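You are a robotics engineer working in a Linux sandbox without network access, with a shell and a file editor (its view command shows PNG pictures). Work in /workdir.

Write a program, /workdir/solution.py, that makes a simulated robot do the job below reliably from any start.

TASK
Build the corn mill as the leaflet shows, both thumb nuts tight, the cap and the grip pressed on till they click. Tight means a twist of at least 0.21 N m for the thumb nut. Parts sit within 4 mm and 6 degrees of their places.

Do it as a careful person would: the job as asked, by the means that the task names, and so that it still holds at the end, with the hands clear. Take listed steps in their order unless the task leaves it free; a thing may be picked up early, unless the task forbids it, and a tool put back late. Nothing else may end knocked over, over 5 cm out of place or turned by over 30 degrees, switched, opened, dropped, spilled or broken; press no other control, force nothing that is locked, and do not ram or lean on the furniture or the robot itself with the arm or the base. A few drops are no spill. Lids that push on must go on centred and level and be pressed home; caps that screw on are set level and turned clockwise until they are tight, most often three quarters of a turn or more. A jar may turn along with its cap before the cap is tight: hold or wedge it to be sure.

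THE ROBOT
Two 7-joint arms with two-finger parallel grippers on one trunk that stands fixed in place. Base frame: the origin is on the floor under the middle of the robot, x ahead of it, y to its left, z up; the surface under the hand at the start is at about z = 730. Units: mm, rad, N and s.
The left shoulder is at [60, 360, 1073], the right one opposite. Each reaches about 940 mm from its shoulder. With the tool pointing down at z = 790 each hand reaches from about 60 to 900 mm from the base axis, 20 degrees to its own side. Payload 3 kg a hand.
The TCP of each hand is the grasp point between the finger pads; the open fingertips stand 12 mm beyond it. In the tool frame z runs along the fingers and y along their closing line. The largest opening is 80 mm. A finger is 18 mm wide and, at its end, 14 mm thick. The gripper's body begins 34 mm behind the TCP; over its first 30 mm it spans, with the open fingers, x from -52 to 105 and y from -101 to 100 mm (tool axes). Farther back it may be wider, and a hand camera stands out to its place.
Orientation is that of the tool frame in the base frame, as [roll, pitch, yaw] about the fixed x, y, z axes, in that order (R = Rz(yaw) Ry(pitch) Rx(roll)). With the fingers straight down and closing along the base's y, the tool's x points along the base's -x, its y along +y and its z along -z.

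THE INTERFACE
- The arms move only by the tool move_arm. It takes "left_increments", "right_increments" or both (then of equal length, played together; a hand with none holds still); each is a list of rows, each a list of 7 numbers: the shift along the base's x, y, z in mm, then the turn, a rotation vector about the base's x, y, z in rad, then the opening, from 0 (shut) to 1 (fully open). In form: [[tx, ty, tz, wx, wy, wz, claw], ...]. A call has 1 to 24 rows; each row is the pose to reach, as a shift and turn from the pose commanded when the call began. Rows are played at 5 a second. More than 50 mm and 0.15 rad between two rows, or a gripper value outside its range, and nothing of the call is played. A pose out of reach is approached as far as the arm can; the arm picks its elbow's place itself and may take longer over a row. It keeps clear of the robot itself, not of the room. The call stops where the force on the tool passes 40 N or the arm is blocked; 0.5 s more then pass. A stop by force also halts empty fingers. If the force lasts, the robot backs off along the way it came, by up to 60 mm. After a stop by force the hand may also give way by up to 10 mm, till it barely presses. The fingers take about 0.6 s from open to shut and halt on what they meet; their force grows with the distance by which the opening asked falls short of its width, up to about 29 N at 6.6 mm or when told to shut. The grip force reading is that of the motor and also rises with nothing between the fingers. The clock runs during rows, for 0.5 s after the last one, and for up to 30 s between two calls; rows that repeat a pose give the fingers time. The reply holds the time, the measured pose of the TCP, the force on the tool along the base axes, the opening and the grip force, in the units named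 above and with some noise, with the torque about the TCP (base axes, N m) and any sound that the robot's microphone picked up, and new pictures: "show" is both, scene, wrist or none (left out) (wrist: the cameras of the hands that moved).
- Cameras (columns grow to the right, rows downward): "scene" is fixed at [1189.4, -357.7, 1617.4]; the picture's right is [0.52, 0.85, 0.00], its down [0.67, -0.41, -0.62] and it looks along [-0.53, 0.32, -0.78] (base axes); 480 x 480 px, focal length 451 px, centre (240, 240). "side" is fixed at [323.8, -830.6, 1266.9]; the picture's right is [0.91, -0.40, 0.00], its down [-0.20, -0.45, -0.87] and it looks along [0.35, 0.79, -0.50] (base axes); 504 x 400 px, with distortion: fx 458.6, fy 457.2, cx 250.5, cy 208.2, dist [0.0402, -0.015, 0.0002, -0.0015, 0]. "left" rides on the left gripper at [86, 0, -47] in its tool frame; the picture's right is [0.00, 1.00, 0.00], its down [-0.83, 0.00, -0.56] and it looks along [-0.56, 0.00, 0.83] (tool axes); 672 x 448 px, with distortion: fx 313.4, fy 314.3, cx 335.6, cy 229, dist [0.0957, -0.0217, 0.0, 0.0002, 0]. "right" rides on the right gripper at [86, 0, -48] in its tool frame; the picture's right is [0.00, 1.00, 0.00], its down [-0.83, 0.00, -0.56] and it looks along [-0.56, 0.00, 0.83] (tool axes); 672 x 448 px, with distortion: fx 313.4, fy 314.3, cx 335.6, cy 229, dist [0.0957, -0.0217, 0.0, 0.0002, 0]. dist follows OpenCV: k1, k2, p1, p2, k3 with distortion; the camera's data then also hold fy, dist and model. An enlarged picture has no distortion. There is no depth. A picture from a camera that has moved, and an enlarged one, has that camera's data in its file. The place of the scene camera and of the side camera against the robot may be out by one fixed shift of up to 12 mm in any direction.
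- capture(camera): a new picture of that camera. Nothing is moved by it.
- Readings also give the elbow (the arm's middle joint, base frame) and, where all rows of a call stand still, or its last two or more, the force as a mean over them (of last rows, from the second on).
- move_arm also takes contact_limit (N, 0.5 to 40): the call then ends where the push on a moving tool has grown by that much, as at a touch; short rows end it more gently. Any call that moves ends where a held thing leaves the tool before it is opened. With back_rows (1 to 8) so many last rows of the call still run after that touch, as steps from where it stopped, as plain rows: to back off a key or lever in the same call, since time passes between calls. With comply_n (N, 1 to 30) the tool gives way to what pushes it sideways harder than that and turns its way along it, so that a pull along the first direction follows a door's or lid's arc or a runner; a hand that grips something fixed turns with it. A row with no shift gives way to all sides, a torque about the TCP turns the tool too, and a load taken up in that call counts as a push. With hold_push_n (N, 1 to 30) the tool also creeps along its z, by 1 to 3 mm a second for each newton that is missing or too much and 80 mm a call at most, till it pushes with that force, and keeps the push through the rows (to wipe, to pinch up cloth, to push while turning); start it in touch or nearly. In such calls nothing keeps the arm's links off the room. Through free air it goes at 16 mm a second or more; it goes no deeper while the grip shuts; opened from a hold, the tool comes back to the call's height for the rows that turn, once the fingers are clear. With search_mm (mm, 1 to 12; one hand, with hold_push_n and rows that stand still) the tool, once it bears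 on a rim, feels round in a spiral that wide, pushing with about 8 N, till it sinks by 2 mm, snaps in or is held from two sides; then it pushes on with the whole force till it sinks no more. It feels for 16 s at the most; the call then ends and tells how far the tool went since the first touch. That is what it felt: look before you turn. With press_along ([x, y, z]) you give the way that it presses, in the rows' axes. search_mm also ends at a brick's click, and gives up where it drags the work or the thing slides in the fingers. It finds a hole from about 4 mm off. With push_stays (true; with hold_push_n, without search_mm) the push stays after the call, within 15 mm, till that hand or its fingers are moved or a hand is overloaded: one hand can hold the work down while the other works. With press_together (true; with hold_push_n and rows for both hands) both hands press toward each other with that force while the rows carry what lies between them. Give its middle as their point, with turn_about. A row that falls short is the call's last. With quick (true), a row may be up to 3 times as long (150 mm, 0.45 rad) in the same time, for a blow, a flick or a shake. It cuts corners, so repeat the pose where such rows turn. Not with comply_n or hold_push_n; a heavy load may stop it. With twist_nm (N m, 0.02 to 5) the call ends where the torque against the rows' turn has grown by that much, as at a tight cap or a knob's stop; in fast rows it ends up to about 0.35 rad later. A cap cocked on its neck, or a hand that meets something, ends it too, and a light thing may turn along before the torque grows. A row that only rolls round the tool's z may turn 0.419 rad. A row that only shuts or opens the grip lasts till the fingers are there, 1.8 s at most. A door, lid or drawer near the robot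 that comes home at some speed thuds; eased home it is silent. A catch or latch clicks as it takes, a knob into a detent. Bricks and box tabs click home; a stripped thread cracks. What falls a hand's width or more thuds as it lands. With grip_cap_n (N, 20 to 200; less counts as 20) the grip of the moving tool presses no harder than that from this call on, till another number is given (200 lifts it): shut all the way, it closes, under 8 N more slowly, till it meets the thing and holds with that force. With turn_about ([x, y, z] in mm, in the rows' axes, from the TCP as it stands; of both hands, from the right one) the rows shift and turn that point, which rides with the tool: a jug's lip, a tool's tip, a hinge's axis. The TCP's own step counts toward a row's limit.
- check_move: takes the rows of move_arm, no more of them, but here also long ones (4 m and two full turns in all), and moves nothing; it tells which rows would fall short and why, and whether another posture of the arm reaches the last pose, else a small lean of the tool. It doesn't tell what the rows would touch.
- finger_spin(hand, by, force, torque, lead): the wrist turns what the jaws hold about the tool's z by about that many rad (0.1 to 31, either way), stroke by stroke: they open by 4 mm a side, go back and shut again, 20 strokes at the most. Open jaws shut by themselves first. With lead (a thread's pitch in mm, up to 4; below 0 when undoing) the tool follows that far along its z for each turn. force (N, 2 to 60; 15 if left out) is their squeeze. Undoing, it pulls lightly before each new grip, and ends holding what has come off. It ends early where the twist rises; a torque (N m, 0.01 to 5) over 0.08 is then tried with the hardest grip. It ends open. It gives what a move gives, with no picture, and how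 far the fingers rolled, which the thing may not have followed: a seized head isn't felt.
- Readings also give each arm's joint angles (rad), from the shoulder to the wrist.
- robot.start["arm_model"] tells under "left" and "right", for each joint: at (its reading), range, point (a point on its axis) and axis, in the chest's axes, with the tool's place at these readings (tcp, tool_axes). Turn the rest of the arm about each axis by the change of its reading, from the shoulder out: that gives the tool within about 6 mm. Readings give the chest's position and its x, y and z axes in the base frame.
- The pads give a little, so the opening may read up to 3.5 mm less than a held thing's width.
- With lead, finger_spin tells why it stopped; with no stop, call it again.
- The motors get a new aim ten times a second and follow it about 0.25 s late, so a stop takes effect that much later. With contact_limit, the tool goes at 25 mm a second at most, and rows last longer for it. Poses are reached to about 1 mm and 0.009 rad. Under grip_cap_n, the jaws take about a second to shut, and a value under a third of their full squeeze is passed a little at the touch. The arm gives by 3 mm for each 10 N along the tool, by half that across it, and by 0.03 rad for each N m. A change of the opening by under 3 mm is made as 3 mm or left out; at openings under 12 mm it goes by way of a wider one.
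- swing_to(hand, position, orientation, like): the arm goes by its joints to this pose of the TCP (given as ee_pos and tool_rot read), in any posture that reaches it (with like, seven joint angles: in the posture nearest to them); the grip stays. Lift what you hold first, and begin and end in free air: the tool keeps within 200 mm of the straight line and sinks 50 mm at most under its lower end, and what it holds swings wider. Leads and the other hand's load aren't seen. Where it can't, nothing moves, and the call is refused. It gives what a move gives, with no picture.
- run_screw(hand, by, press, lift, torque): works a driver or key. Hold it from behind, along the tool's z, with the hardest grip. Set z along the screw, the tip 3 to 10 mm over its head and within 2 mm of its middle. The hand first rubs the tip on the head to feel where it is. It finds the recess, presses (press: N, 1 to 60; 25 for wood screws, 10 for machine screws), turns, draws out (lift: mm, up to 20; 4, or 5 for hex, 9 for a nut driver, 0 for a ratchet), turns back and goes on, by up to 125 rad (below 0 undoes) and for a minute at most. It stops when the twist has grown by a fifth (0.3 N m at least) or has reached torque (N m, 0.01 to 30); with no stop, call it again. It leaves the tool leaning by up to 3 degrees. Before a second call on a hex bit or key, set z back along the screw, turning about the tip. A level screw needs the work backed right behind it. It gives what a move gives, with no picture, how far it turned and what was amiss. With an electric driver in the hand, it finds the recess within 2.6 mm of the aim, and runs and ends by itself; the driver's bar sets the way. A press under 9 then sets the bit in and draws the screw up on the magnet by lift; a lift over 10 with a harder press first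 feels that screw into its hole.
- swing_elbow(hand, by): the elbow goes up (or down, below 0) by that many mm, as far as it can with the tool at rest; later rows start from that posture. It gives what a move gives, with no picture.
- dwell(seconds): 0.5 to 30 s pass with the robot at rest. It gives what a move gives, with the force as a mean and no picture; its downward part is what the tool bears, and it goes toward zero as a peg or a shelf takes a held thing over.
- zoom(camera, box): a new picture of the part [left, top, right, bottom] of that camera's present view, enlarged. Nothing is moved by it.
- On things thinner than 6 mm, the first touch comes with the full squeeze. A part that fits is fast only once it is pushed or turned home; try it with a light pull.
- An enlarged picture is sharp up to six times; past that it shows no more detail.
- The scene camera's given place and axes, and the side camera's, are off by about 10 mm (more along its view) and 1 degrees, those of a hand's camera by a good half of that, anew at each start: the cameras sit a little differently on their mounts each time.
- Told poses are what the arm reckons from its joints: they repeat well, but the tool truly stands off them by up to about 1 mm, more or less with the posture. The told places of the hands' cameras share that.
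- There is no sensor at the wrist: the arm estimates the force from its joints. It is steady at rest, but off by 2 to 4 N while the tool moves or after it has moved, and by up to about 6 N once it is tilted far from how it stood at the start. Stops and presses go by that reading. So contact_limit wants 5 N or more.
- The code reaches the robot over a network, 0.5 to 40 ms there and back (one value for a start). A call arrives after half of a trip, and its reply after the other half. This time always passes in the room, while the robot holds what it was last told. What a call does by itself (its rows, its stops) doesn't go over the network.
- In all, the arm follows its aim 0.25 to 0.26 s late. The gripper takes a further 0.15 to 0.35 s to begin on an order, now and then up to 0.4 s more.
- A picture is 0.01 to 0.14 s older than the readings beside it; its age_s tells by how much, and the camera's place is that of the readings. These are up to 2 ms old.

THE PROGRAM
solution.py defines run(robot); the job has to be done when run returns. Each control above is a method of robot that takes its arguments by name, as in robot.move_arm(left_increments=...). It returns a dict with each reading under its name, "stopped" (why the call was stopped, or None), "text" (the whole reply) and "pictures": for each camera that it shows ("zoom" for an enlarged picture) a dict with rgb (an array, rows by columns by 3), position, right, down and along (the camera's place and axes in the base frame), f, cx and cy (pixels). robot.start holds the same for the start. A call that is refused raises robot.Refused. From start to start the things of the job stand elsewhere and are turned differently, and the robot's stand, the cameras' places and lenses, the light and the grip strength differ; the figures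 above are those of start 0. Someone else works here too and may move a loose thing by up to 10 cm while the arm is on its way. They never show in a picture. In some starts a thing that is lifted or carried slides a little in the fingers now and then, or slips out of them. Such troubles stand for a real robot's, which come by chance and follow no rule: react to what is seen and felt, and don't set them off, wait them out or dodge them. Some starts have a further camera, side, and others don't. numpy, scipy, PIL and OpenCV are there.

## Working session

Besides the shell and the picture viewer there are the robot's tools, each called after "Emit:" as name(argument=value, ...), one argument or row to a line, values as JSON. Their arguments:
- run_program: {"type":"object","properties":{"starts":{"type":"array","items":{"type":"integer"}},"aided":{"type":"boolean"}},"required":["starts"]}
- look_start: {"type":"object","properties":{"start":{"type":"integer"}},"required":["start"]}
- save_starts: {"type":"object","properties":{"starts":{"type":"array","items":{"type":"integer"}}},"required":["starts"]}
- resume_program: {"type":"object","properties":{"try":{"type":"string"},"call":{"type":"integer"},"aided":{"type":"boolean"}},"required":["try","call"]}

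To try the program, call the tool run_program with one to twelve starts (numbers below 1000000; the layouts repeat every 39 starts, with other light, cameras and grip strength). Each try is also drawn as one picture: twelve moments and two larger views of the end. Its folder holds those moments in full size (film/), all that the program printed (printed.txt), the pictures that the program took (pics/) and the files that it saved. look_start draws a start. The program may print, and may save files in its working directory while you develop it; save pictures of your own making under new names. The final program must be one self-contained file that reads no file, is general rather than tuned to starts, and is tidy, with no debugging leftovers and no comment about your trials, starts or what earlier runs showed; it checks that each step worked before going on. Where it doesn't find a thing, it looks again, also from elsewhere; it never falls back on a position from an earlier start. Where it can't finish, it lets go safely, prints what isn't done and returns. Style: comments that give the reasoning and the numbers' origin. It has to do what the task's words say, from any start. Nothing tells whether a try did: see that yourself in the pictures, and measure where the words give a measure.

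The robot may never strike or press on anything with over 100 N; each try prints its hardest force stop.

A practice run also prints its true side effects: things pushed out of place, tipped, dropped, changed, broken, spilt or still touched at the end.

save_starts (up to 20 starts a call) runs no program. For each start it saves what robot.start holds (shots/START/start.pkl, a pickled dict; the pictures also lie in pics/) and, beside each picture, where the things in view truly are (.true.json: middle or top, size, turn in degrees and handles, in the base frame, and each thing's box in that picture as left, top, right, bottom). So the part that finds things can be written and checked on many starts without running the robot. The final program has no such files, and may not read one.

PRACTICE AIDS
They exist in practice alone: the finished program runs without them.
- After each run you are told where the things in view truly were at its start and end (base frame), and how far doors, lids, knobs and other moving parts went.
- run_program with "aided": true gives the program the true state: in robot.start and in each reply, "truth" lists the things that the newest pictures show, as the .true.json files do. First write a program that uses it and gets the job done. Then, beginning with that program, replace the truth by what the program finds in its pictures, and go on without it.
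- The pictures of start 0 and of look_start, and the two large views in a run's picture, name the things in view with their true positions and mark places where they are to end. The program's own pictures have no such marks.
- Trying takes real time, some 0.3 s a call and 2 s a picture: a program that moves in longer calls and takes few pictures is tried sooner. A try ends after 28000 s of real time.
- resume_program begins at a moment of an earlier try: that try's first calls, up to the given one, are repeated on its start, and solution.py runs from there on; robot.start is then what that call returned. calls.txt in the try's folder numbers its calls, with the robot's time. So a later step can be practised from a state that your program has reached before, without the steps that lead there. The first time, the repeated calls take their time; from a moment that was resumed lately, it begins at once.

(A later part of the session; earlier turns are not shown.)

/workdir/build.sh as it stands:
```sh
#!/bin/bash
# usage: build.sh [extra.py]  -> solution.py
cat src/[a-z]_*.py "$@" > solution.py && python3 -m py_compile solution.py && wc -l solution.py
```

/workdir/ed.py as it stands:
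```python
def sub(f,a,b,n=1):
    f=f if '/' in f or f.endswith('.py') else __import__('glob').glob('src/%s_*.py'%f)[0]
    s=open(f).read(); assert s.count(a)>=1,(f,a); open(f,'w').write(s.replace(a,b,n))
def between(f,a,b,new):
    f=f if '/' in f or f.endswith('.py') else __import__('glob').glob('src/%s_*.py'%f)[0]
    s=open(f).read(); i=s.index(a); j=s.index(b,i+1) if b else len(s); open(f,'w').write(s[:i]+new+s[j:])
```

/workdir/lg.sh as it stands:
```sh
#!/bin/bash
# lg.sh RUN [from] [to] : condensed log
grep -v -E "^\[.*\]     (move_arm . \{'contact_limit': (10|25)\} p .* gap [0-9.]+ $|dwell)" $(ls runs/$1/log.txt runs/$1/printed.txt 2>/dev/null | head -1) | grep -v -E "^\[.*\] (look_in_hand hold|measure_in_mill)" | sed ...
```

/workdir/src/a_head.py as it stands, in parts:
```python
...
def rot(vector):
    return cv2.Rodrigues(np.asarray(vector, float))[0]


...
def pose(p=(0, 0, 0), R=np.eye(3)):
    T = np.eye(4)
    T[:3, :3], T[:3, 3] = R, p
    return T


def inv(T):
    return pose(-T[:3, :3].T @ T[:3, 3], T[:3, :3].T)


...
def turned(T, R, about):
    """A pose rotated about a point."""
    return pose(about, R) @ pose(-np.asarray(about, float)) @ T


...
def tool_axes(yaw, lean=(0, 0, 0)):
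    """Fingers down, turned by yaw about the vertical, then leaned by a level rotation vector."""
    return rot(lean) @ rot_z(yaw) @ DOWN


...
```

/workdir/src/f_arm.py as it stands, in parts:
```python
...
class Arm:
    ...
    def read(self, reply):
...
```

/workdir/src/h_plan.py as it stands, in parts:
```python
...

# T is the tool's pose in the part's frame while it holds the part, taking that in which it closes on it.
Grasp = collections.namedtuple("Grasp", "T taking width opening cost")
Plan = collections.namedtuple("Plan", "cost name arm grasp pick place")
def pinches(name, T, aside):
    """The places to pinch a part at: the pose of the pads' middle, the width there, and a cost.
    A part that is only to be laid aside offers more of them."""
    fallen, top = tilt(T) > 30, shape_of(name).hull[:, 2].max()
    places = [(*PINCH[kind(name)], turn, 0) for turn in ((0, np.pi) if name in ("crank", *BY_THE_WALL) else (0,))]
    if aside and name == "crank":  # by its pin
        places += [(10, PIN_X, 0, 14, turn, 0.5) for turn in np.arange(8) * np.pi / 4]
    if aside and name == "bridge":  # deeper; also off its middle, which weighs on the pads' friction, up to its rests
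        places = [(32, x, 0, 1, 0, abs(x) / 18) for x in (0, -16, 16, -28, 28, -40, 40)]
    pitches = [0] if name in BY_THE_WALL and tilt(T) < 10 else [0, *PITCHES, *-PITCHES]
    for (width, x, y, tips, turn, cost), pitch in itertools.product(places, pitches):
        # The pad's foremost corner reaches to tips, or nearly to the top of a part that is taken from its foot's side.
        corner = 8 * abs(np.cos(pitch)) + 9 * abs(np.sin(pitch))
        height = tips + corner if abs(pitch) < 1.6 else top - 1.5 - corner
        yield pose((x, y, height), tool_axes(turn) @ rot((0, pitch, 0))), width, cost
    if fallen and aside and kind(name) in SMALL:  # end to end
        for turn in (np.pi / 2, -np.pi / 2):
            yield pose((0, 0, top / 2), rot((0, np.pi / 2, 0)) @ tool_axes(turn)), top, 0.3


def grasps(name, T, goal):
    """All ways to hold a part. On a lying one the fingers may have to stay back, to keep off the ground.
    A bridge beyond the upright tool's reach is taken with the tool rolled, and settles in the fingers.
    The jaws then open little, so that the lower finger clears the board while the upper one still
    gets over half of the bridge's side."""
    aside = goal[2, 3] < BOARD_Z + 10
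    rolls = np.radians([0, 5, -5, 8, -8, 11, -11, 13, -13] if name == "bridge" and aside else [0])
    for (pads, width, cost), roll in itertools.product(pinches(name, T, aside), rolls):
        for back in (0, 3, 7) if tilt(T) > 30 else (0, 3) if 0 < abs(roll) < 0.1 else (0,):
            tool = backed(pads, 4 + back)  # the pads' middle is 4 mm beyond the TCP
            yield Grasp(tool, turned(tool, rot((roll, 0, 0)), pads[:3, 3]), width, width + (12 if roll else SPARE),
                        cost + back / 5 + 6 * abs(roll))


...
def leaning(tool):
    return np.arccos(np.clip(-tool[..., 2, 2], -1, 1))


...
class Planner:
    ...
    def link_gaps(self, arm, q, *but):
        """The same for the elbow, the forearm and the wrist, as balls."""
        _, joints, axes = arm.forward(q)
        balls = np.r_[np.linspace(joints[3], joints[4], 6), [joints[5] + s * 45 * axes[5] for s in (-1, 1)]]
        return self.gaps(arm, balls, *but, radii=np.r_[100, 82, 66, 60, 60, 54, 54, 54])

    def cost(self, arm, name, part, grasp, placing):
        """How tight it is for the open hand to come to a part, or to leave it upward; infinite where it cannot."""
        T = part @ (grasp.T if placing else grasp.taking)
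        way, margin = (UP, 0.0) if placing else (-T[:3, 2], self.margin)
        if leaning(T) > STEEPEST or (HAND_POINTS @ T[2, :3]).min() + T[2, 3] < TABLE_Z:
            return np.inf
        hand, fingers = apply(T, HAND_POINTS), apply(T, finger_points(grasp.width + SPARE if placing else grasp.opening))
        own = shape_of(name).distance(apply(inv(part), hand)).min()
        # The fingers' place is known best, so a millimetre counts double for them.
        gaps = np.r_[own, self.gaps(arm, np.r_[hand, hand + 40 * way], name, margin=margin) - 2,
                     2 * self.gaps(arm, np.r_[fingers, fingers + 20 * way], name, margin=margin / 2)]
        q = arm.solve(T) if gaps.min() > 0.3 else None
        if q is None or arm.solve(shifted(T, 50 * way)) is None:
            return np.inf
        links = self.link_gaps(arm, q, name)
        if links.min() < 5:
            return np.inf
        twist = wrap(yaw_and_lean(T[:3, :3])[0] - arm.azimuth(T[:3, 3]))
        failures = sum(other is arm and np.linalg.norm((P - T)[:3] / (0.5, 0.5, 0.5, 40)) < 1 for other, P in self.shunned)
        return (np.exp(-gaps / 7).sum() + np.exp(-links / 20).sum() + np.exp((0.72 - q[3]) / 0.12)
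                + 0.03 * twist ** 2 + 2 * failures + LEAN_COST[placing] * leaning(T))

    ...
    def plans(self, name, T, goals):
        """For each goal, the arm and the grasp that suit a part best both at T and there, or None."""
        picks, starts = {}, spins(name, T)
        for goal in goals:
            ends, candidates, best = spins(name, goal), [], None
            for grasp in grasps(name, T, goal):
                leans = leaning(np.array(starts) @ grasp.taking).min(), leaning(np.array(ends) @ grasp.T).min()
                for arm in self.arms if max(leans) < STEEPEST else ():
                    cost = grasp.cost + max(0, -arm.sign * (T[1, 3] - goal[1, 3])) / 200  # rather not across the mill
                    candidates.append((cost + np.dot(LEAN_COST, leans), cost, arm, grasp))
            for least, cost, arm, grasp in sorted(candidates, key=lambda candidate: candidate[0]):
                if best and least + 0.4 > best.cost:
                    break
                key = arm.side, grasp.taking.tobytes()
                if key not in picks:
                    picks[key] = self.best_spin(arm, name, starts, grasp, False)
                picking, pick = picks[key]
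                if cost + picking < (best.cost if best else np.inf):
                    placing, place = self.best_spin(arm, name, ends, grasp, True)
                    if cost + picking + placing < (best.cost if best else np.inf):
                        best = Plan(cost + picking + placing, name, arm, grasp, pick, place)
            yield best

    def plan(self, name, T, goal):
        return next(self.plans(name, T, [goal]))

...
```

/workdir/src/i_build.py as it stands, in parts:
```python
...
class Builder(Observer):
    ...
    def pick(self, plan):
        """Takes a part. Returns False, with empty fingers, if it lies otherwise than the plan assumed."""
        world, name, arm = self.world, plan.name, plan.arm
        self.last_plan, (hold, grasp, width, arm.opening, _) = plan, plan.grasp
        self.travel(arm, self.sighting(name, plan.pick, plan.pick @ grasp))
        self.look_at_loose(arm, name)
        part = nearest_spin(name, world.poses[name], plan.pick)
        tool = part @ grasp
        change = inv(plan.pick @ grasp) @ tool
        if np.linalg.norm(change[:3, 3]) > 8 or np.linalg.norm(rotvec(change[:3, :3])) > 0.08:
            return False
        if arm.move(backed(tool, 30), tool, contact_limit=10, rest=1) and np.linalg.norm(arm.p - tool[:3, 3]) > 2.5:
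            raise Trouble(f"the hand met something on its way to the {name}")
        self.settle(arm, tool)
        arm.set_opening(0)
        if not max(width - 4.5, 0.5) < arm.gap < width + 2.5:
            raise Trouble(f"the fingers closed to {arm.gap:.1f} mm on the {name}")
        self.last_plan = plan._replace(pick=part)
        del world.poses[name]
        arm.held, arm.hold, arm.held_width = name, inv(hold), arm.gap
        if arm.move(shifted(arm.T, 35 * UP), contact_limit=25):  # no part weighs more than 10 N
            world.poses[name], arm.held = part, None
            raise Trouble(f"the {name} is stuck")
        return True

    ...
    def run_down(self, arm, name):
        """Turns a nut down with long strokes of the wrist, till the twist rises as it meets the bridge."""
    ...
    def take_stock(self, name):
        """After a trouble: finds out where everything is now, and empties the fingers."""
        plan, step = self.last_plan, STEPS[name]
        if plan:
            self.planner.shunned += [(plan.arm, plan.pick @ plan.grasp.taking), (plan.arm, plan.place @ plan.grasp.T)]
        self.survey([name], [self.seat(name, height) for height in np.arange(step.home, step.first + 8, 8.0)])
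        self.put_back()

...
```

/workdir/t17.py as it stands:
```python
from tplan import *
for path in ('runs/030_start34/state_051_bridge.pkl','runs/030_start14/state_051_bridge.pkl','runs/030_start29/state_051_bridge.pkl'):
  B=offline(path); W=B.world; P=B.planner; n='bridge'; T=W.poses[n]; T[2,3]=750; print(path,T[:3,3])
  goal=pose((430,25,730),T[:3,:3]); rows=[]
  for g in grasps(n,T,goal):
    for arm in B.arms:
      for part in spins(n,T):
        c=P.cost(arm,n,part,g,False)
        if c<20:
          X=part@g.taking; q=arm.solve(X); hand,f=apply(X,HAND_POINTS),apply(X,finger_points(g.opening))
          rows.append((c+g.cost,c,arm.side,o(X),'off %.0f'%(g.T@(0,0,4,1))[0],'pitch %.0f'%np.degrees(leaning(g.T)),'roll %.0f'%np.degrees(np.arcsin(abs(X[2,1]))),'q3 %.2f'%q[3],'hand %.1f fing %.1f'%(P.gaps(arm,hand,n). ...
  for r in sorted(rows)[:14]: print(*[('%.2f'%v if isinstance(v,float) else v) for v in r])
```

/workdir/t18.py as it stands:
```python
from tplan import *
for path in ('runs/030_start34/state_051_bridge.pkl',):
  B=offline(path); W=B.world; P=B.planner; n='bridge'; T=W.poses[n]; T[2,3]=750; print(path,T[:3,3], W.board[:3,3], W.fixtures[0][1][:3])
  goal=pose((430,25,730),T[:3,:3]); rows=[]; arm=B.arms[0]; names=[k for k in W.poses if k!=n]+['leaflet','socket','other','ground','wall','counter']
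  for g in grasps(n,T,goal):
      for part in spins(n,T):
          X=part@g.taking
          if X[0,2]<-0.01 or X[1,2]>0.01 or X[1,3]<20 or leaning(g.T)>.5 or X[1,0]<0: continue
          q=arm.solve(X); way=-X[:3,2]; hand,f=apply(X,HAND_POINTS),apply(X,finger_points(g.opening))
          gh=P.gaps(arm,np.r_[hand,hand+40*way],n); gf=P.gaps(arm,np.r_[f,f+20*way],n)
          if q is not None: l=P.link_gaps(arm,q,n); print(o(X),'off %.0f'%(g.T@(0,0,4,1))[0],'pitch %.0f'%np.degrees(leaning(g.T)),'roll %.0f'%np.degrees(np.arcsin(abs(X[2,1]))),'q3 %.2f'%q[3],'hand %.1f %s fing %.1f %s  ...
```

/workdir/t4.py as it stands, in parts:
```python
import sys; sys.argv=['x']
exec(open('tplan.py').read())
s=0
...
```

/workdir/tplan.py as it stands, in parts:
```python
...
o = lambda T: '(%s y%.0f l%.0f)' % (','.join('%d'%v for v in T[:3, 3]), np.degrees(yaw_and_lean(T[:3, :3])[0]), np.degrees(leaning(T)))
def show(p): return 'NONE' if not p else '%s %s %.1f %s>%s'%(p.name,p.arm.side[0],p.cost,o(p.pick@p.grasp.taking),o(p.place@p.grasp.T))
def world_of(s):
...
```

Emit:
resume_program(
  try="030_start34",
  call=51,
)

```text
start 34: the program ran to its end; ended at 137 s after 24 calls; force stops 0; side effects: none; picture: runs/032_start34/film.png
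truly, at the start (base frame, mm): mill base middle [700.0, 25.0, 823.0], turned -90.0 degrees; masa pan middle [565.0, 280.0, 759.0], turned -168.0 degrees; bed stone middle [820.0, 245.0, 763.0], turned -90.0 degrees; runner stone middle [862.0, 398.0, 763.0], turned -78.0 degrees; corn hopper middle [651.0, -218.0, 767.0], turned 75.0 degrees; feed shaft middle [690.0, 410.0, 812.0], turned -90.0 degrees; mill bridge middle [835.0, 25.0, 755.0], turned -90.0 degrees; red nylon bush middle [594.0, 436.0, 751.0], turned 112.0 degrees; mill crank middle [664.0, -416.0, 763.0], turned 152.0 degrees; thumb nut middle [779.0, -155.0, 750.0], turned 136.0 degrees; thumb nut middle [899.0, -307.0, 743.0], turned -48.0 degrees; black shaft cap middle [835.0, -175.0, 751.0], turned -90.0 degrees; wooden grip middle [552.0, -108.0, 763.0], turned 71.0 degrees; cream prep board middle [720.0, 25.0, 749.0], turned -90.0 degrees
truly, at the end (base frame, mm): mill base middle [700.0, 25.0, 823.0], turned -90.0 degrees; masa pan middle [565.0, 280.0, 759.0], turned -168.0 degrees; bed stone middle [820.0, 245.0, 763.0], turned -90.0 degrees; runner stone middle [862.0, 398.0, 763.0], turned -78.0 degrees; corn hopper middle [651.0, -218.0, 767.0], turned 75.0 degrees; feed shaft middle [690.0, 410.0, 812.0], turned -90.0 degrees; mill bridge middle [440.0, 26.0, 735.0], turned -91.0 degrees; red nylon bush middle [594.0, 436.0, 751.0], turned 112.0 degrees; mill crank middle [664.0, -416.0, 763.0], turned 152.0 degrees; thumb nut middle [779.0, -155.0, 750.0], turned 136.0 degrees; thumb nut middle [899.0, -307.0, 743.0], turned -48.0 degrees; black shaft cap middle [835.0, -175.0, 751.0], turned -90.0 degrees; wooden grip middle [552.0, -108.0, 763.0], turned 71.0 degrees;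 dial middle [640.0, -660.0, 948.0], turned to 0.0 degrees (shut 0.0, open 355.0); kitchen timer middle [640.0, -660.0, 917.0], turned -100.0 degrees
truly, parts that move: dial turns from 0 (shut) to 355 (open) degrees: 0 at the start, 0 to 0 on the way, 0 at the end
```

```bash
cd /workdir && ./lg.sh 032_start34; cut -c1-250 runs/032_start34/moves.log
```

```text
[52 1s] ==== pick bridge left cost 0.00 pick [835. 52. 764.] yaw -90 lean 13 place [836. 52. 764.] yaw -90 lean 0
[56 12s] fit 1 refit bridge at [837.1 23.3 748.4] tilt 5.9 d=[0.88 -0.67 -2.53] r=[-0.4 -5.8 -0.2] q 0.93 
[56 12s] fit 2 refit bridge at [836. 24.1 749.8] tilt 0.1 d=[-0.63 0.76 1.42] r=[0.5 -0. 0.1] q 0.80 
[60 23s] fit 3 look_in_hand bridge at [838.1 24.8 783. ] tilt 9.9 d=[0.1 0.04 -2.44] r=[0.3 3.2 -0.4] q 0.85 
[60 23s] hold [-27.96 -0.46 15.4 ] [3.19 0.2 0.44]
[62 26s] fit 4 look_in_hand bridge at [837. 24.5 809. ] tilt 1.0 d=[-1.27 0.28 1.16] r=[-0.2 8.9 -0.1] q 0.94 
[62 26s] hold [-27.68 -1.43 13.98] [12.13 -0.09 0.51]
[64 29s] fit 5 look_in_hand bridge at [837.1 24.6 834.3] tilt 0.9 d=[0.06 -0.12 0.44] r=[0.2 1.8 0.1] q 0.97 
[64 29s] hold [-27.8 -1.28 13.56] [13.95 0.07 0.45]
[68 37s] fit 6 look_in_hand bridge at [436.4 25.4 755.5] tilt 0.1 d=[-0.29 0.29 -0.19] r=[-0. -0.1 0. ] q 0.96 
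[70 39s] move_arm l {'contact_limit': 7.0} p [435.1 53. 749.6] F [-2.7, 0.8, -0.4] gap 32.6 stopped in row 1 (left hand): TOUCH
[75 48s] end 14:05:38
52 dwell r rows 1 last [9 9 9 9 9 9 9] | p [529.9, 25.1, 892.0] rot [3.14, -0.197, 3.14] q [0.508, 0.482, 0.164, 1.861, 0.056, 0.96, 0.625] elbow [245.1, -241.8, 1315.1] F [0.3, -2.6, 0.8] gap 79.9 t 100.9
53 move_arm r rows 11 last [  50.1  -400.68  188.     -0.     -0.2     0.      1.  ] | p [580.0, -376.1, 1079.5] rot [3.14, -0.003, -3.141] q [0.103, -0.086, -0.131, 2.145, -0.01, 1.084, -0.023] elbow [114.9, -365.1, 1395.0] F [-0.2, -0.5, 0.1] gap 7
54 move_arm l rows 18 last [ 100.25 -290.03  -63.13    0.18   -0.18   -1.52    0.55] | p [680.1, 134.1, 1018.1] rot [2.915, -0.003, 1.618] q [-0.002, 0.312, 0.396, 1.88, -0.302, 0.785, -0.965] elbow [229.0, 329.2, 1349.9] F [-1.0, 0.8, 2.9] gap 43.9 
55 move_arm l rows 6 last [ 133.13  -82.02 -158.67   -0.     -0.     -0.05    0.55] | p [813.5, 51.9, 858.3] rot [2.915, 0.002, 1.571] q [0.223, 1.049, 0.295, 1.07, -0.438, 0.867, -0.969] elbow [359.9, 267.0, 1162.0] F [-1.2, -0.7, 1.7] gap 43.9 t 10
57 move_arm l rows 4 last [ 21.55   0.3  -95.4    0.    -0.    -0.     0.55] | p [835.0, 52.0, 763.0] rot [2.913, 0.004, 1.571] q [0.288, 1.401, 0.265, 0.656, -0.421, 0.906, -1.035] elbow [365.1, 247.2, 1048.2] F [-0.8, 0.1, 1.7] gap 43.9 t 114.4
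58 move_arm l rows 1 last [0. 0. 0. 0. 0. 0. 0.] | p [835.1, 52.1, 763.1] rot [2.911, 0.003, 1.571] q [0.288, 1.4, 0.265, 0.66, -0.421, 0.904, -1.035] elbow [365.1, 247.2, 1048.2] F [-2.1, 0.5, 1.8] gap 32.6 t 116.0
59 move_arm l rows 1 last [ 0.  0. 35. -0.  0.  0.  0.] | p [835.1, 52.8, 798.1] rot [2.913, 0.0, 1.571] q [0.269, 1.288, 0.269, 0.775, -0.422, 0.908, -1.021] elbow [368.0, 252.1, 1084.9] F [-1.4, -0.3, -4.1] gap 32.6 t 117.9
61 move_arm l rows 5 last [ 0.  0. 25. -0. -0.  0.  0.] | p [835.2, 52.2, 822.9] rot [2.913, 0.0, 1.571] q [0.264, 1.232, 0.274, 0.815, -0.421, 0.923, -1.019] elbow [367.9, 253.9, 1103.3] F [-0.1, 0.7, -2.9] gap 32.6 t 119.5
63 move_arm l rows 5 last [ 0.  0. 25.  0. -0. -0.  0.] | p [835.3, 52.4, 847.8] rot [2.913, 0.0, 1.571] q [0.257, 1.183, 0.279, 0.841, -0.415, 0.948, -1.021] elbow [366.1, 255.9, 1118.9] F [-0.8, -1.0, -3.0] gap 32.6 t 121.1
65 move_arm l rows 5 last [ 0.  0. 25.  0. -0. -0.  0.] | p [835.3, 52.5, 873.1] rot [2.913, 0.0, 1.571] q [0.253, 1.138, 0.284, 0.862, -0.408, 0.974, -1.025] elbow [364.1, 258.0, 1134.0] F [-1.0, -0.2, -2.4] gap 32.6 t 122.7
67 move_arm l rows 16 last [-400.57    0.32 -104.71   -0.     -0.01    0.01    0.  ] | p [434.6, 53.0, 769.0] rot [2.899, 0.004, 1.573] q [0.37, 0.476, 0.202, 2.386, -1.236, 0.227, 0.178] elbow [255.9, 266.0, 1316.9] F [-0.9, -0.9, -3.1] gap 32.6 t 1
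69 move_arm l rows 2 last [  0.46  -0.47 -13.42   0.     0.     0.01   0.  ] | p [435.0, 52.1, 755.0] rot [2.901, 0.0, 1.581] q [0.396, 0.518, 0.176, 2.356, -1.281, 0.222, 0.232] elbow [264.0, 259.1, 1306.9] F [-2.3, -1.5, -3.4] gap 32.6 t 127.6
70 move_arm l rows 1 last [  0.06   0.43 -15.42  -0.    -0.    -0.     0.  ] | p [435.1, 53.0, 749.6] rot [2.902, 0.0, 1.581] q [0.403, 0.534, 0.166, 2.347, -1.302, 0.216, 0.251] elbow [267.1, 256.9, 1303.0] F [-2.7, 0.8, -0.4] gap 32.6 t 128.7
71 move_arm l rows 1 last [0.   0.   0.   0.   0.   0.   0.68] | p [437.2, 51.9, 752.3] rot [2.9, 0.002, 1.583] q [0.398, 0.531, 0.171, 2.346, -1.288, 0.218, 0.237] elbow [267.1, 258.2, 1304.1] F [2.7, 1.6, 6.8] gap 54.1 t 129.8
72 move_arm l rows 5 last [ 0.    0.   95.02 -0.   -0.    0.    0.68] | p [434.9, 52.1, 843.9] rot [2.896, 0.004, 1.579] q [0.232, 0.253, 0.387, 2.499, -0.869, 0.305, -0.141] elbow [202.2, 293.9, 1360.0] F [-1.1, 0.8, 2.3] gap 54.7 t 131.3
73 move_arm l rows 1 last [0.   0.   0.   0.   0.   0.   0.68] | p [435.0, 52.1, 843.9] rot [2.896, 0.002, 1.579] q [0.232, 0.253, 0.386, 2.498, -0.871, 0.305, -0.14] elbow [202.2, 293.9, 1360.0] F [-1.1, 0.9, 2.4] gap 54.7 t 132.0
74 move_arm l rows 19 last [145.   372.32 236.1   -0.19   0.19   1.55   0.68] | p [579.7, 424.7, 1080.2] rot [-3.138, 0.0, -3.14] q [-0.281, -0.079, 0.154, 2.136, 0.017, 1.084, -0.134] elbow [118.1, 364.1, 1394.0] F [-0.5, -1.9, 1.9] gap 54.7 t 136.4
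75 move_arm r rows 1 last [0. 0. 0. 0. 0. 0. 1.] | p [580.2, -375.7, 1079.6] rot [3.14, -0.003, -3.141] q [0.103, -0.086, -0.129, 2.145, -0.01, 1.086, -0.021] elbow [114.9, -365.1, 1395.0] F [1.1, -0.5, -0.8] gap 79.9 t 137.1
```

```bash
cd /workdir && python3 - <<'E'
from ed import *
sub('h','''places = [(32, x, 0, 1, 0, abs(x) / 18) for x in''','''places = [(32, x, 0, 1, 0, (x / 22) ** 2) for x in''')
sub('h','''        yield pose((x, y, height), tool_axes(turn) @ rot((0, pitch, 0))), width, cost
''','''        # Pitched, the pads have only their corners on the thin bridge.
        yield pose((x, y, height), tool_axes(turn) @ rot((0, pitch, 0))), width, cost + 2.5 * abs(pitch) * (name == "bridge")
''')
sub('h','''    A bridge beyond the upright tool's reach is taken with the tool rolled, and settles in the fingers.
    The jaws then open little, so that the lower finger clears the board while the upper one still
    gets over half of the bridge's side."""''','''    A bridge beyond the upright tool's reach is taken with the tool rolled. The jaws then open little,
    so that the lower finger clears the board while the upper one gets over half of the bridge's side."""''')
sub('h','''# T is the tool's pose in the part's frame while it holds the part, taking that in which it closes on it.
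Grasp = collections.namedtuple("Grasp", "T taking width opening cost")''','''# T is the tool's pose in the part's frame. Putting the part down is planned with that pose unrolled.
Grasp = collections.namedtuple("Grasp", "T unrolled width opening cost")''')
sub('h','''            yield Grasp(tool, turned(tool, rot((roll, 0, 0)), pads[:3, 3]), width,''','''            yield Grasp(turned(tool, rot((roll, 0, 0)), pads[:3, 3]), tool, width,''')
sub('h','''T = part @ (grasp.T if placing else grasp.taking)''','''T = part @ (grasp.unrolled if placing else grasp.T)''')
sub('h','''leaning(np.array(starts) @ grasp.taking).min(), leaning(np.array(ends) @ grasp.T).min()''','''leaning(np.array(starts) @ grasp.T).min(), leaning(np.array(ends) @ grasp.unrolled).min()''')
sub('h','''grasp.taking.tobytes()''','''grasp.T.tobytes()''')
sub('h','''60, 60, 54, 54, 54]''','''60, 56, 48, 48, 48]''')
sub('i','''(hold, grasp, width, arm.opening, _) = plan, plan.grasp''','''(grasp, _, width, arm.opening, _) = plan, plan.grasp''')
sub('i','''name, inv(hold), arm.gap''','''name, inv(grasp), arm.gap''')
sub('i','''[(plan.arm, plan.pick @ plan.grasp.taking), (plan.arm, plan.place @ plan.grasp.T)]''','''[(plan.arm, T @ plan.grasp.T) for T in (plan.pick, plan.place)]''')
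for f in ('z_debug.py','tplan.py','t17.py','t18.py'):
    s=open(f).read().replace('grasp.taking','grasp.T').replace('g.taking','g.T'); open(f,'w').write(s)
E
grep -n taking src/*.py; export OMP_NUM_THREADS=1 OPENBLAS_NUM_THREADS=1; python3 t17.py | cut -c1-140 | awk '/runs/{n=0} n++<5';  python3 tplan.py 14 34 21 6 2>&1 | cut -c1-200
```

```text
src/h_plan.py:16:LEAN_COST = (0.8, 1.8)  # for each rad, in taking a part and in placing it
src/h_plan.py:95:        self.margin = margin  # the room to spare round the things, in taking a part
runs/030_start34/state_051_bridge.pkl [836.24  24.   750.  ]
7.27 4.28 left (835,52,762 y-90 l13) off -28 pitch 13 roll 13 q3 0.65 hand 4.5 fing 1.1
7.62 3.30 left (835,56,768 y88 l36) off 30 pitch 36 roll 5 q3 0.70 hand 12.7 fing 8.3
8.14 2.66 left (835,66,768 y89 l25) off 41 pitch 24 roll 5 q3 0.72 hand 12.4 fing 8.6
8.44 3.98 left (835,64,762 y-90 l11) off -40 pitch 11 roll 11 q3 0.63 hand 9.9 fing 2.2
runs/030_start14/state_051_bridge.pkl [835.03  23.38 750.  ]
7.02 4.04 left (834,51,762 y-90 l13) off -28 pitch 13 roll 13 q3 0.68 hand 3.9 fing 1.1
7.59 3.28 left (834,55,768 y88 l36) off 30 pitch 36 roll 5 q3 0.72 hand 12.3 fing 8.3
8.02 3.56 left (834,63,762 y-90 l11) off -40 pitch 11 roll 11 q3 0.65 hand 9.6 fing 2.2
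8.06 2.59 left (834,66,768 y89 l25) off 41 pitch 24 roll 5 q3 0.73 hand 12.1 fing 8.6
runs/030_start29/state_051_bridge.pkl [833.38  74.73 750.  ]
3.64 2.49 left (832,74,762 y-90 l11) off 0 pitch 11 roll 11 q3 0.78 hand 5.2 fing 2.3
3.68 2.11 left (833,91,764 y-91 l13) off -16 pitch 13 roll 5 q3 0.77 hand 13.2 fing 5.9
3.72 2.14 left (833,91,764 y89 l13) off 16 pitch 13 roll 5 q3 0.77 hand 13.2 fing 5.9
3.84 2.47 left (832,90,762 y-90 l8) off -16 pitch 8 roll 8 q3 0.73 hand 6.0 fing 4.1
14 19s early bridge l 7.8 (834,53,762 y-90 l13)>(504,53,742 y-90 l13)
34 26s early bridge l 7.8 (834,53,762 y-90 l13)>(434,53,742 y-90 l13) | ** nut2 t52 aside nut2 r 2.0 (902,-307,750 y180 l24)>(497,-275,748 y-0 l14) | t90 nut2 l 4.4 (494,-275,747 y180 l45)>(697,-83,91
21 9s early bridge r 3.0 (735,3,763 y90 l0)>(405,3,743 y90 l0) | early cap l 1.5 (691,-26,758 y-168 l0)>(405,-325,746 y-0 l0) | ** nut2 t90 aside nut2 r 3.4 (486,-481,755 y-110 l0)>(372,-222,755 y45 l
6 9s early bridge r 3.2 (785,-41,763 y90 l0)>(385,-41,743 y90 l0) | early nut1 r 1.4 (739,-16,758 y174 l0)>(385,225,746 y60 l0)
```

```bash
cd /workdir && python3 - <<'E'
from ed import *
sub('h','cost + 2.5 * abs(pitch) * (name == "bridge")','cost + 8 * pitch ** 2 * (name == "bridge")')
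E
./build.sh z_debug.py
```

```text
2119 solution.py
```

Emit:
run_program(
  starts=[60,68,73,72,77,45],
)

```text
start 60: the program ran to its end; ended at 745 s after 411 calls; force stops 0; side effects: none; picture: runs/033_start60/film.png
truly, at the start (base frame, mm): mill base middle [600.0, -25.0, 823.0], turned -90.0 degrees; masa pan middle [550.0, 220.0, 759.0], turned -90.0 degrees; bed stone middle [720.0, 195.0, 763.0], turned -90.0 degrees; runner stone middle [782.0, 420.0, 761.0], turned -131.0 degrees; corn hopper middle [535.0, -250.0, 767.0], turned -90.0 degrees; feed shaft middle [590.0, 360.0, 812.0], turned -90.0 degrees; mill bridge middle [735.0, -25.0, 755.0], turned -90.0 degrees; red nylon bush middle [428.0, 328.0, 739.0], turned -43.0 degrees; mill crank middle [725.0, -383.0, 762.0], turned -48.0 degrees; thumb nut middle [654.0, -240.0, 750.0], turned 3.0 degrees; thumb nut middle [486.0, -481.0, 744.0], turned -1.0 degrees; black shaft cap middle [691.0, -26.0, 751.0], turned 27.0 degrees; wooden grip middle [624.0, -418.0, 763.0], turned -176.0 degrees; cream prep board middle [620.0, -25.0, 749.0], turned -90.0 degrees
truly, at the end (base frame, mm): mill base middle [600.0, -25.0, 823.0], turned -90.0 degrees; masa pan middle [600.0, -25.0, 778.0], turned -119.0 degrees; bed stone middle [601.0, -25.0, 803.0], turned -117.0 degrees; runner stone middle [601.0, -25.0, 825.0], turned 105.0 degrees; corn hopper middle [602.0, -26.0, 851.0], turned -63.0 degrees; feed shaft middle [601.0, -25.0, 865.0], turned -120.0 degrees; mill bridge middle [601.0, -26.0, 887.0], turned -90.0 degrees; red nylon bush middle [601.0, -25.0, 893.0], turned -129.0 degrees; mill crank middle [570.0, -25.0, 921.0], turned -90.0 degrees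; thumb nut middle [600.0, 83.0, 900.0], turned 43.0 degrees; thumb nut middle [600.0, -133.0, 900.0], turned 116.0 degrees; black shaft cap middle [600.0, -25.0, 934.0], turned -153.0 degrees; wooden grip middle [535.0, -25.0, 933.0], turned -133.0 degrees; dial middle [540.0, -710.0, 948.0], turned to 0.0 degrees (shut 0.0, open 355.0); kitchen scale middle [800.0, -720.0, 909.0], turned -86.0 degrees
truly, parts that move: dial turns from 0 (shut) to 355 (open) degrees: 0 at the start, 0 to 0 on the way, 0 at the end
The corn mill is built.

start 68: the program ran to its end; ended at 885 s after 506 calls; force stops 0; side effects: none; picture: runs/033_start68/film.png
truly, at the start (base frame, mm): mill base middle [700.0, 75.0, 823.0], turned -90.0 degrees; masa pan middle [595.0, 316.0, 759.0], turned -92.0 degrees; bed stone middle [820.0, 295.0, 763.0], turned -90.0 degrees; runner stone middle [824.0, 520.0, 762.0], turned 40.0 degrees; corn hopper middle [635.0, -150.0, 767.0], turned -90.0 degrees; feed shaft middle [690.0, 460.0, 812.0], turned -90.0 degrees; mill bridge middle [835.0, 75.0, 755.0], turned -90.0 degrees; red nylon bush middle [529.0, 448.0, 739.0], turned -173.0 degrees; mill crank middle [728.0, -274.0, 762.0], turned 84.0 degrees; thumb nut middle [735.0, -132.0, 750.0], turned -57.0 degrees; thumb nut middle [734.0, -360.0, 750.0], turned 101.0 degrees; black shaft cap middle [805.0, -109.0, 751.0], turned 7.0 degrees; wooden grip middle [516.0, -149.0, 742.0], turned -89.0 degrees; cream prep board middle [720.0, 75.0, 749.0], turned -90.0 degrees
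truly, at the end (base frame, mm): mill base middle [700.0, 75.0, 823.0], turned -90.0 degrees; masa pan middle [701.0, 74.0, 778.0], turned -88.0 degrees; bed stone middle [701.0, 75.0, 803.0], turned -121.0 degrees; runner stone middle [702.0, 75.0, 825.0], turned -92.0 degrees; corn hopper middle [702.0, 75.0, 851.0], turned -59.0 degrees; feed shaft middle [700.0, 75.0, 865.0], turned -119.0 degrees; mill bridge middle [699.0, 76.0, 887.0], turned -90.0 degrees; red nylon bush middle [700.0, 75.0, 893.0], turned 78.0 degrees; mill crank middle [669.0, 76.0, 921.0], turned -90.0 degrees; thumb nut middle [700.0, -33.0, 900.0], turned -95.0 degrees; thumb nut middle [700.0, 183.0, 900.0], turned -165.0 degrees; black shaft cap middle [699.0, 76.0, 934.0], turned -44.0 degrees; wooden grip middle [634.0, 76.0, 932.0], turned -41.0 degrees; dial middle [640.0, -610.0, 948.0], turned to 0.0 degrees (shut 0.0, open 355.0); kitchen timer middle [640.0, -610.0, 917.0], turned -100.0 degrees
truly, parts that move: dial turns from 0 (shut) to 355 (open) degrees: 0 at the start, 0 to 0 on the way, 0 at the end
69 the pan slipped out of the fingers
311 the hand met something on its way to the bush
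441 the cap is not seen in its place
The corn mill is built.

start 73: the program ran to its end; ended at 963 s after 553 calls; force stops 0; side effects: none; picture: runs/033_start73/film.png
truly, at the start (base frame, mm): mill base middle [700.0, 25.0, 823.0], turned -90.0 degrees; masa pan middle [565.0, 280.0, 759.0], turned -168.0 degrees; bed stone middle [820.0, 245.0, 763.0], turned -90.0 degrees; runner stone middle [862.0, 398.0, 763.0], turned -78.0 degrees; corn hopper middle [651.0, -218.0, 767.0], turned 75.0 degrees; feed shaft middle [690.0, 410.0, 812.0], turned -90.0 degrees; mill bridge middle [835.0, 25.0, 755.0], turned -90.0 degrees; red nylon bush middle [594.0, 436.0, 751.0], turned 112.0 degrees; mill crank middle [664.0, -416.0, 763.0], turned 152.0 degrees; thumb nut middle [779.0, -155.0, 750.0], turned 136.0 degrees; thumb nut middle [899.0, -307.0, 743.0], turned -48.0 degrees; black shaft cap middle [835.0, -175.0, 751.0], turned -90.0 degrees; wooden grip middle [552.0, -108.0, 763.0], turned 71.0 degrees; dial middle [640.0, -660.0, 948.0], turned to 0.0 degrees (shut 0.0, open 355.0); cream prep board middle [720.0, 25.0, 749.0], turned -90.0 degrees
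truly, at the end (base frame, mm): mill base middle [700.0, 25.0, 823.0], turned -90.0 degrees; masa pan middle [700.0, 25.0, 778.0], turned 155.0 degrees; bed stone middle [701.0, 25.0, 803.0], turned -131.0 degrees; runner stone middle [702.0, 25.0, 825.0], turned -38.0 degrees; corn hopper middle [702.0, 25.0, 851.0], turned 103.0 degrees; feed shaft middle [701.0, 24.0, 865.0], turned -113.0 degrees; mill bridge middle [700.0, 24.0, 887.0], turned -90.0 degrees; red nylon bush middle [701.0, 24.0, 893.0], turned 15.0 degrees; mill crank middle [670.0, 23.0, 921.0], turned -90.0 degrees; thumb nut middle [700.0, 133.0, 900.0], turned 44.0 degrees; thumb nut middle [700.0, -83.0, 900.0], turned -94.0 degrees; black shaft cap middle [700.0, 23.0, 934.0], turned -126.0 degrees; wooden grip middle [635.0, 23.0, 933.0], turned 80.0 degrees; dial middle [640.0, -660.0, 948.0], turned to 0.0 degrees (shut 0.0, open 355.0); kitchen timer middle [640.0, -660.0, 917.0], turned -100.0 degrees
truly, parts that move: dial turns from 0 (shut) to 355 (open) degrees: 0 at the start, 0 to 0 on the way, 0 at the end
100 the runner slipped out of the fingers
432 the grip is not on its place
498 the grip does not go on
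The corn mill is built.

start 72: the program ran to its end; ended at 641 s after 353 calls; force stops 0; side effects: none; picture: runs/033_start72/film.png
truly, at the start (base frame, mm): mill base middle [581.0, -15.0, 823.0], turned -78.0 degrees; masa pan middle [550.0, 220.0, 759.0], turned -90.0 degrees; bed stone middle [720.0, 195.0, 763.0], turned -90.0 degrees; runner stone middle [798.0, 350.0, 762.0], turned -23.0 degrees; corn hopper middle [519.0, -248.0, 767.0], turned 3.0 degrees; feed shaft middle [590.0, 360.0, 812.0], turned -90.0 degrees; mill bridge middle [735.0, -25.0, 755.0], turned -90.0 degrees; red nylon bush middle [475.0, 383.0, 751.0], turned 117.0 degrees; mill crank middle [721.0, -386.0, 762.0], turned 159.0 degrees; thumb nut middle [683.0, -229.0, 750.0], turned 43.0 degrees; thumb nut middle [546.0, -438.0, 750.0], turned -95.0 degrees; black shaft cap middle [621.0, -238.0, 751.0], turned -96.0 degrees; wooden grip middle [648.0, -383.0, 763.0], turned -137.0 degrees; cream prep board middle [620.0, -25.0, 749.0], turned -90.0 degrees
truly, at the end (base frame, mm): mill base middle [581.0, -15.0, 823.0], turned -79.0 degrees; masa pan middle [581.0, -16.0, 778.0], turned -91.0 degrees; bed stone middle [581.0, -15.0, 803.0], turned -104.0 degrees; runner stone middle [582.0, -15.0, 825.0], turned -65.0 degrees; corn hopper middle [582.0, -16.0, 851.0], turned 48.0 degrees; feed shaft middle [581.0, -14.0, 865.0], turned -124.0 degrees; mill bridge middle [581.0, -14.0, 887.0], turned -79.0 degrees; red nylon bush middle [581.0, -14.0, 893.0], turned 13.0 degrees; mill crank middle [550.0, -20.0, 921.0], turned -79.0 degrees; thumb nut middle [602.0, -121.0, 900.0], turned 77.0 degrees; thumb nut middle [559.0, 91.0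, 900.0], turned -49.0 degrees; black shaft cap middle [580.0, -14.0, 935.0], turned -122.0 degrees; wooden grip middle [515.0, -26.0, 932.0], turned -87.0 degrees; kitchen scale middle [800.0, -720.0, 909.0], turned -86.0 degrees
The corn mill is built.

start 77: the program ran to its end; ended at 1193 s after 745 calls; force stops 0; side effects: none; picture: runs/033_start77/film.png
truly, at the start (base frame, mm): mill base middle [588.0, 35.0, 823.0], turned -105.0 degrees; masa pan middle [550.0, 270.0, 759.0], turned -90.0 degrees; bed stone middle [720.0, 245.0, 763.0], turned -90.0 degrees; runner stone middle [733.0, 419.0, 763.0], turned 41.0 degrees; corn hopper middle [535.0, -200.0, 767.0], turned -90.0 degrees; feed shaft middle [590.0, 410.0, 812.0], turned -90.0 degrees; mill bridge middle [735.0, 25.0, 755.0], turned -90.0 degrees; red nylon bush middle [413.0, 325.0, 739.0], turned -158.0 degrees; mill crank middle [806.0, -331.0, 758.0], turned 32.0 degrees; thumb nut middle [660.0, -165.0, 750.0], turned -90.0 degrees; thumb nut middle [765.0, -239.0, 750.0], turned -85.0 degrees; black shaft cap middle [713.0, -180.0, 751.0], turned -63.0 degrees; wooden grip middle [708.0, -354.0, 763.0], turned -69.0 degrees; cream prep board middle [620.0, 25.0, 749.0], turned -90.0 degrees; dial middle [540.0, -660.0, 948.0], turned to 0.0 degrees (shut 0.0, open 355.0); kitchen timer middle [540.0, -660.0, 917.0], turned -100.0 degrees
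truly, at the end (base frame, mm): mill base middle [588.0, 35.0, 823.0], turned -105.0 degrees; masa pan middle [588.0, 34.0, 778.0], turned -143.0 degrees; bed stone middle [588.0, 35.0, 803.0], turned -140.0 degrees; runner stone middle [589.0, 36.0, 825.0], turned -56.0 degrees; corn hopper middle [588.0, 35.0, 851.0], turned -83.0 degrees; feed shaft middle [588.0, 34.0, 865.0], turned -143.0 degrees; mill bridge middle [588.0, 34.0, 887.0], turned -104.0 degrees; red nylon bush middle [588.0, 34.0, 892.0], turned 91.0 degrees; mill crank middle [418.0, 25.0, 743.0], turned 142.0 degrees; thumb nut middle [615.0, 139.0, 900.0], turned -69.0 degrees; thumb nut middle [561.0, -70.0, 900.0], turned 30.0 degrees; black shaft cap middle [518.0, 185.0, 751.0], turned -90.0 degrees; wooden grip middle [402.0, 58.0, 742.0], turned -42.0 degrees; dial middle [540.0, -660.0, 948.0], turned to 0.0 degrees (shut 0.0, open 355.0); kitchen timer middle [540.0, -660.0, 917.0], turned -100.0 degrees; kitchen scale middle [800.0, -670.0, 909.0], turned -86.0 degrees
truly, parts that move: dial turns from 0 (shut) to 355 (open) degrees: 0 at the start, 0 to 0 on the way, 0 at the end
380 the grip is not seen in its place
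439 the grip is not seen in its place
491 the grip is not seen in its place
561 the grip is not seen in its place
596 the grip is not where it was
659 the grip is not seen in the fingers
706 the grip is not seen in its place
740 the grip is not where it was
740 given up after 8 tries
Not done: grip

start 45: the program ran to its end; ended at 793 s after 438 calls; force stops 0; side effects: none; picture: runs/033_start45/film.png
truly, at the start (base frame, mm): mill base middle [650.0, -25.0, 823.0], turned -90.0 degrees; masa pan middle [600.0, 220.0, 759.0], turned -90.0 degrees; bed stone middle [758.0, 183.0, 763.0], turned -179.0 degrees; runner stone middle [814.0, 378.0, 763.0], turned -122.0 degrees; corn hopper middle [503.0, -272.0, 767.0], turned 124.0 degrees; feed shaft middle [640.0, 360.0, 812.0], turned -90.0 degrees; mill bridge middle [785.0, -25.0, 755.0], turned -90.0 degrees; red nylon bush middle [489.0, 360.0, 741.0], turned 46.0 degrees; mill crank middle [528.0, -52.0, 762.0], turned 155.0 degrees; thumb nut middle [739.0, -16.0, 750.0], turned 84.0 degrees; thumb nut middle [828.0, -341.0, 750.0], turned -41.0 degrees; black shaft cap middle [775.0, -204.0, 751.0], turned 25.0 degrees; wooden grip middle [723.0, -440.0, 763.0], turned 173.0 degrees; dial middle [590.0, -710.0, 948.0], turned to 0.0 degrees (shut 0.0, open 355.0); cream prep board middle [670.0, -25.0, 749.0], turned -90.0 degrees; kitchen timer middle [590.0, -710.0, 917.0], turned -100.0 degrees
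truly, at the end (base frame, mm): mill base middle [650.0, -25.0, 823.0], turned -90.0 degrees; masa pan middle [650.0, -25.0, 778.0], turned -118.0 degrees; bed stone middle [651.0, -25.0, 803.0], turned 147.0 degrees; runner stone middle [650.0, -24.0, 825.0], turned 180.0 degrees; corn hopper middle [651.0, -24.0, 851.0], turned 168.0 degrees; feed shaft middle [651.0, -25.0, 865.0], turned -116.0 degrees; mill bridge middle [649.0, -26.0, 887.0], turned -90.0 degrees; red nylon bush middle [650.0, -25.0, 892.0], turned -38.0 degrees; mill crank middle [620.0, -25.0, 921.0], turned -89.0 degrees; thumb nut middle [650.0, 83.0, 900.0], turned -21.0 degrees; thumb nut middle [650.0, -133.0, 900.0], turned -26.0 degrees; black shaft cap middle [650.0, -25.0, 934.0], turned 76.0 degrees; wooden grip middle [585.0, -25.0, 933.0], turned -150.0 degrees; dial middle [590.0, -710.0, 948.0], turned to 0.0 degrees (shut 0.0, open 355.0); kitchen timer middle [590.0, -710.0, 917.0], turned -100.0 degrees; kitchen scale middle [850.0, -720.0, 909.0], turned -86.0 degrees
truly, parts that move: dial turns from 0 (shut) to 355 (open) degrees: 0 at the start, 0 to 0 on the way, 0 at the end
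205 the nut1 is not seen in its place
The corn mill is built.
```

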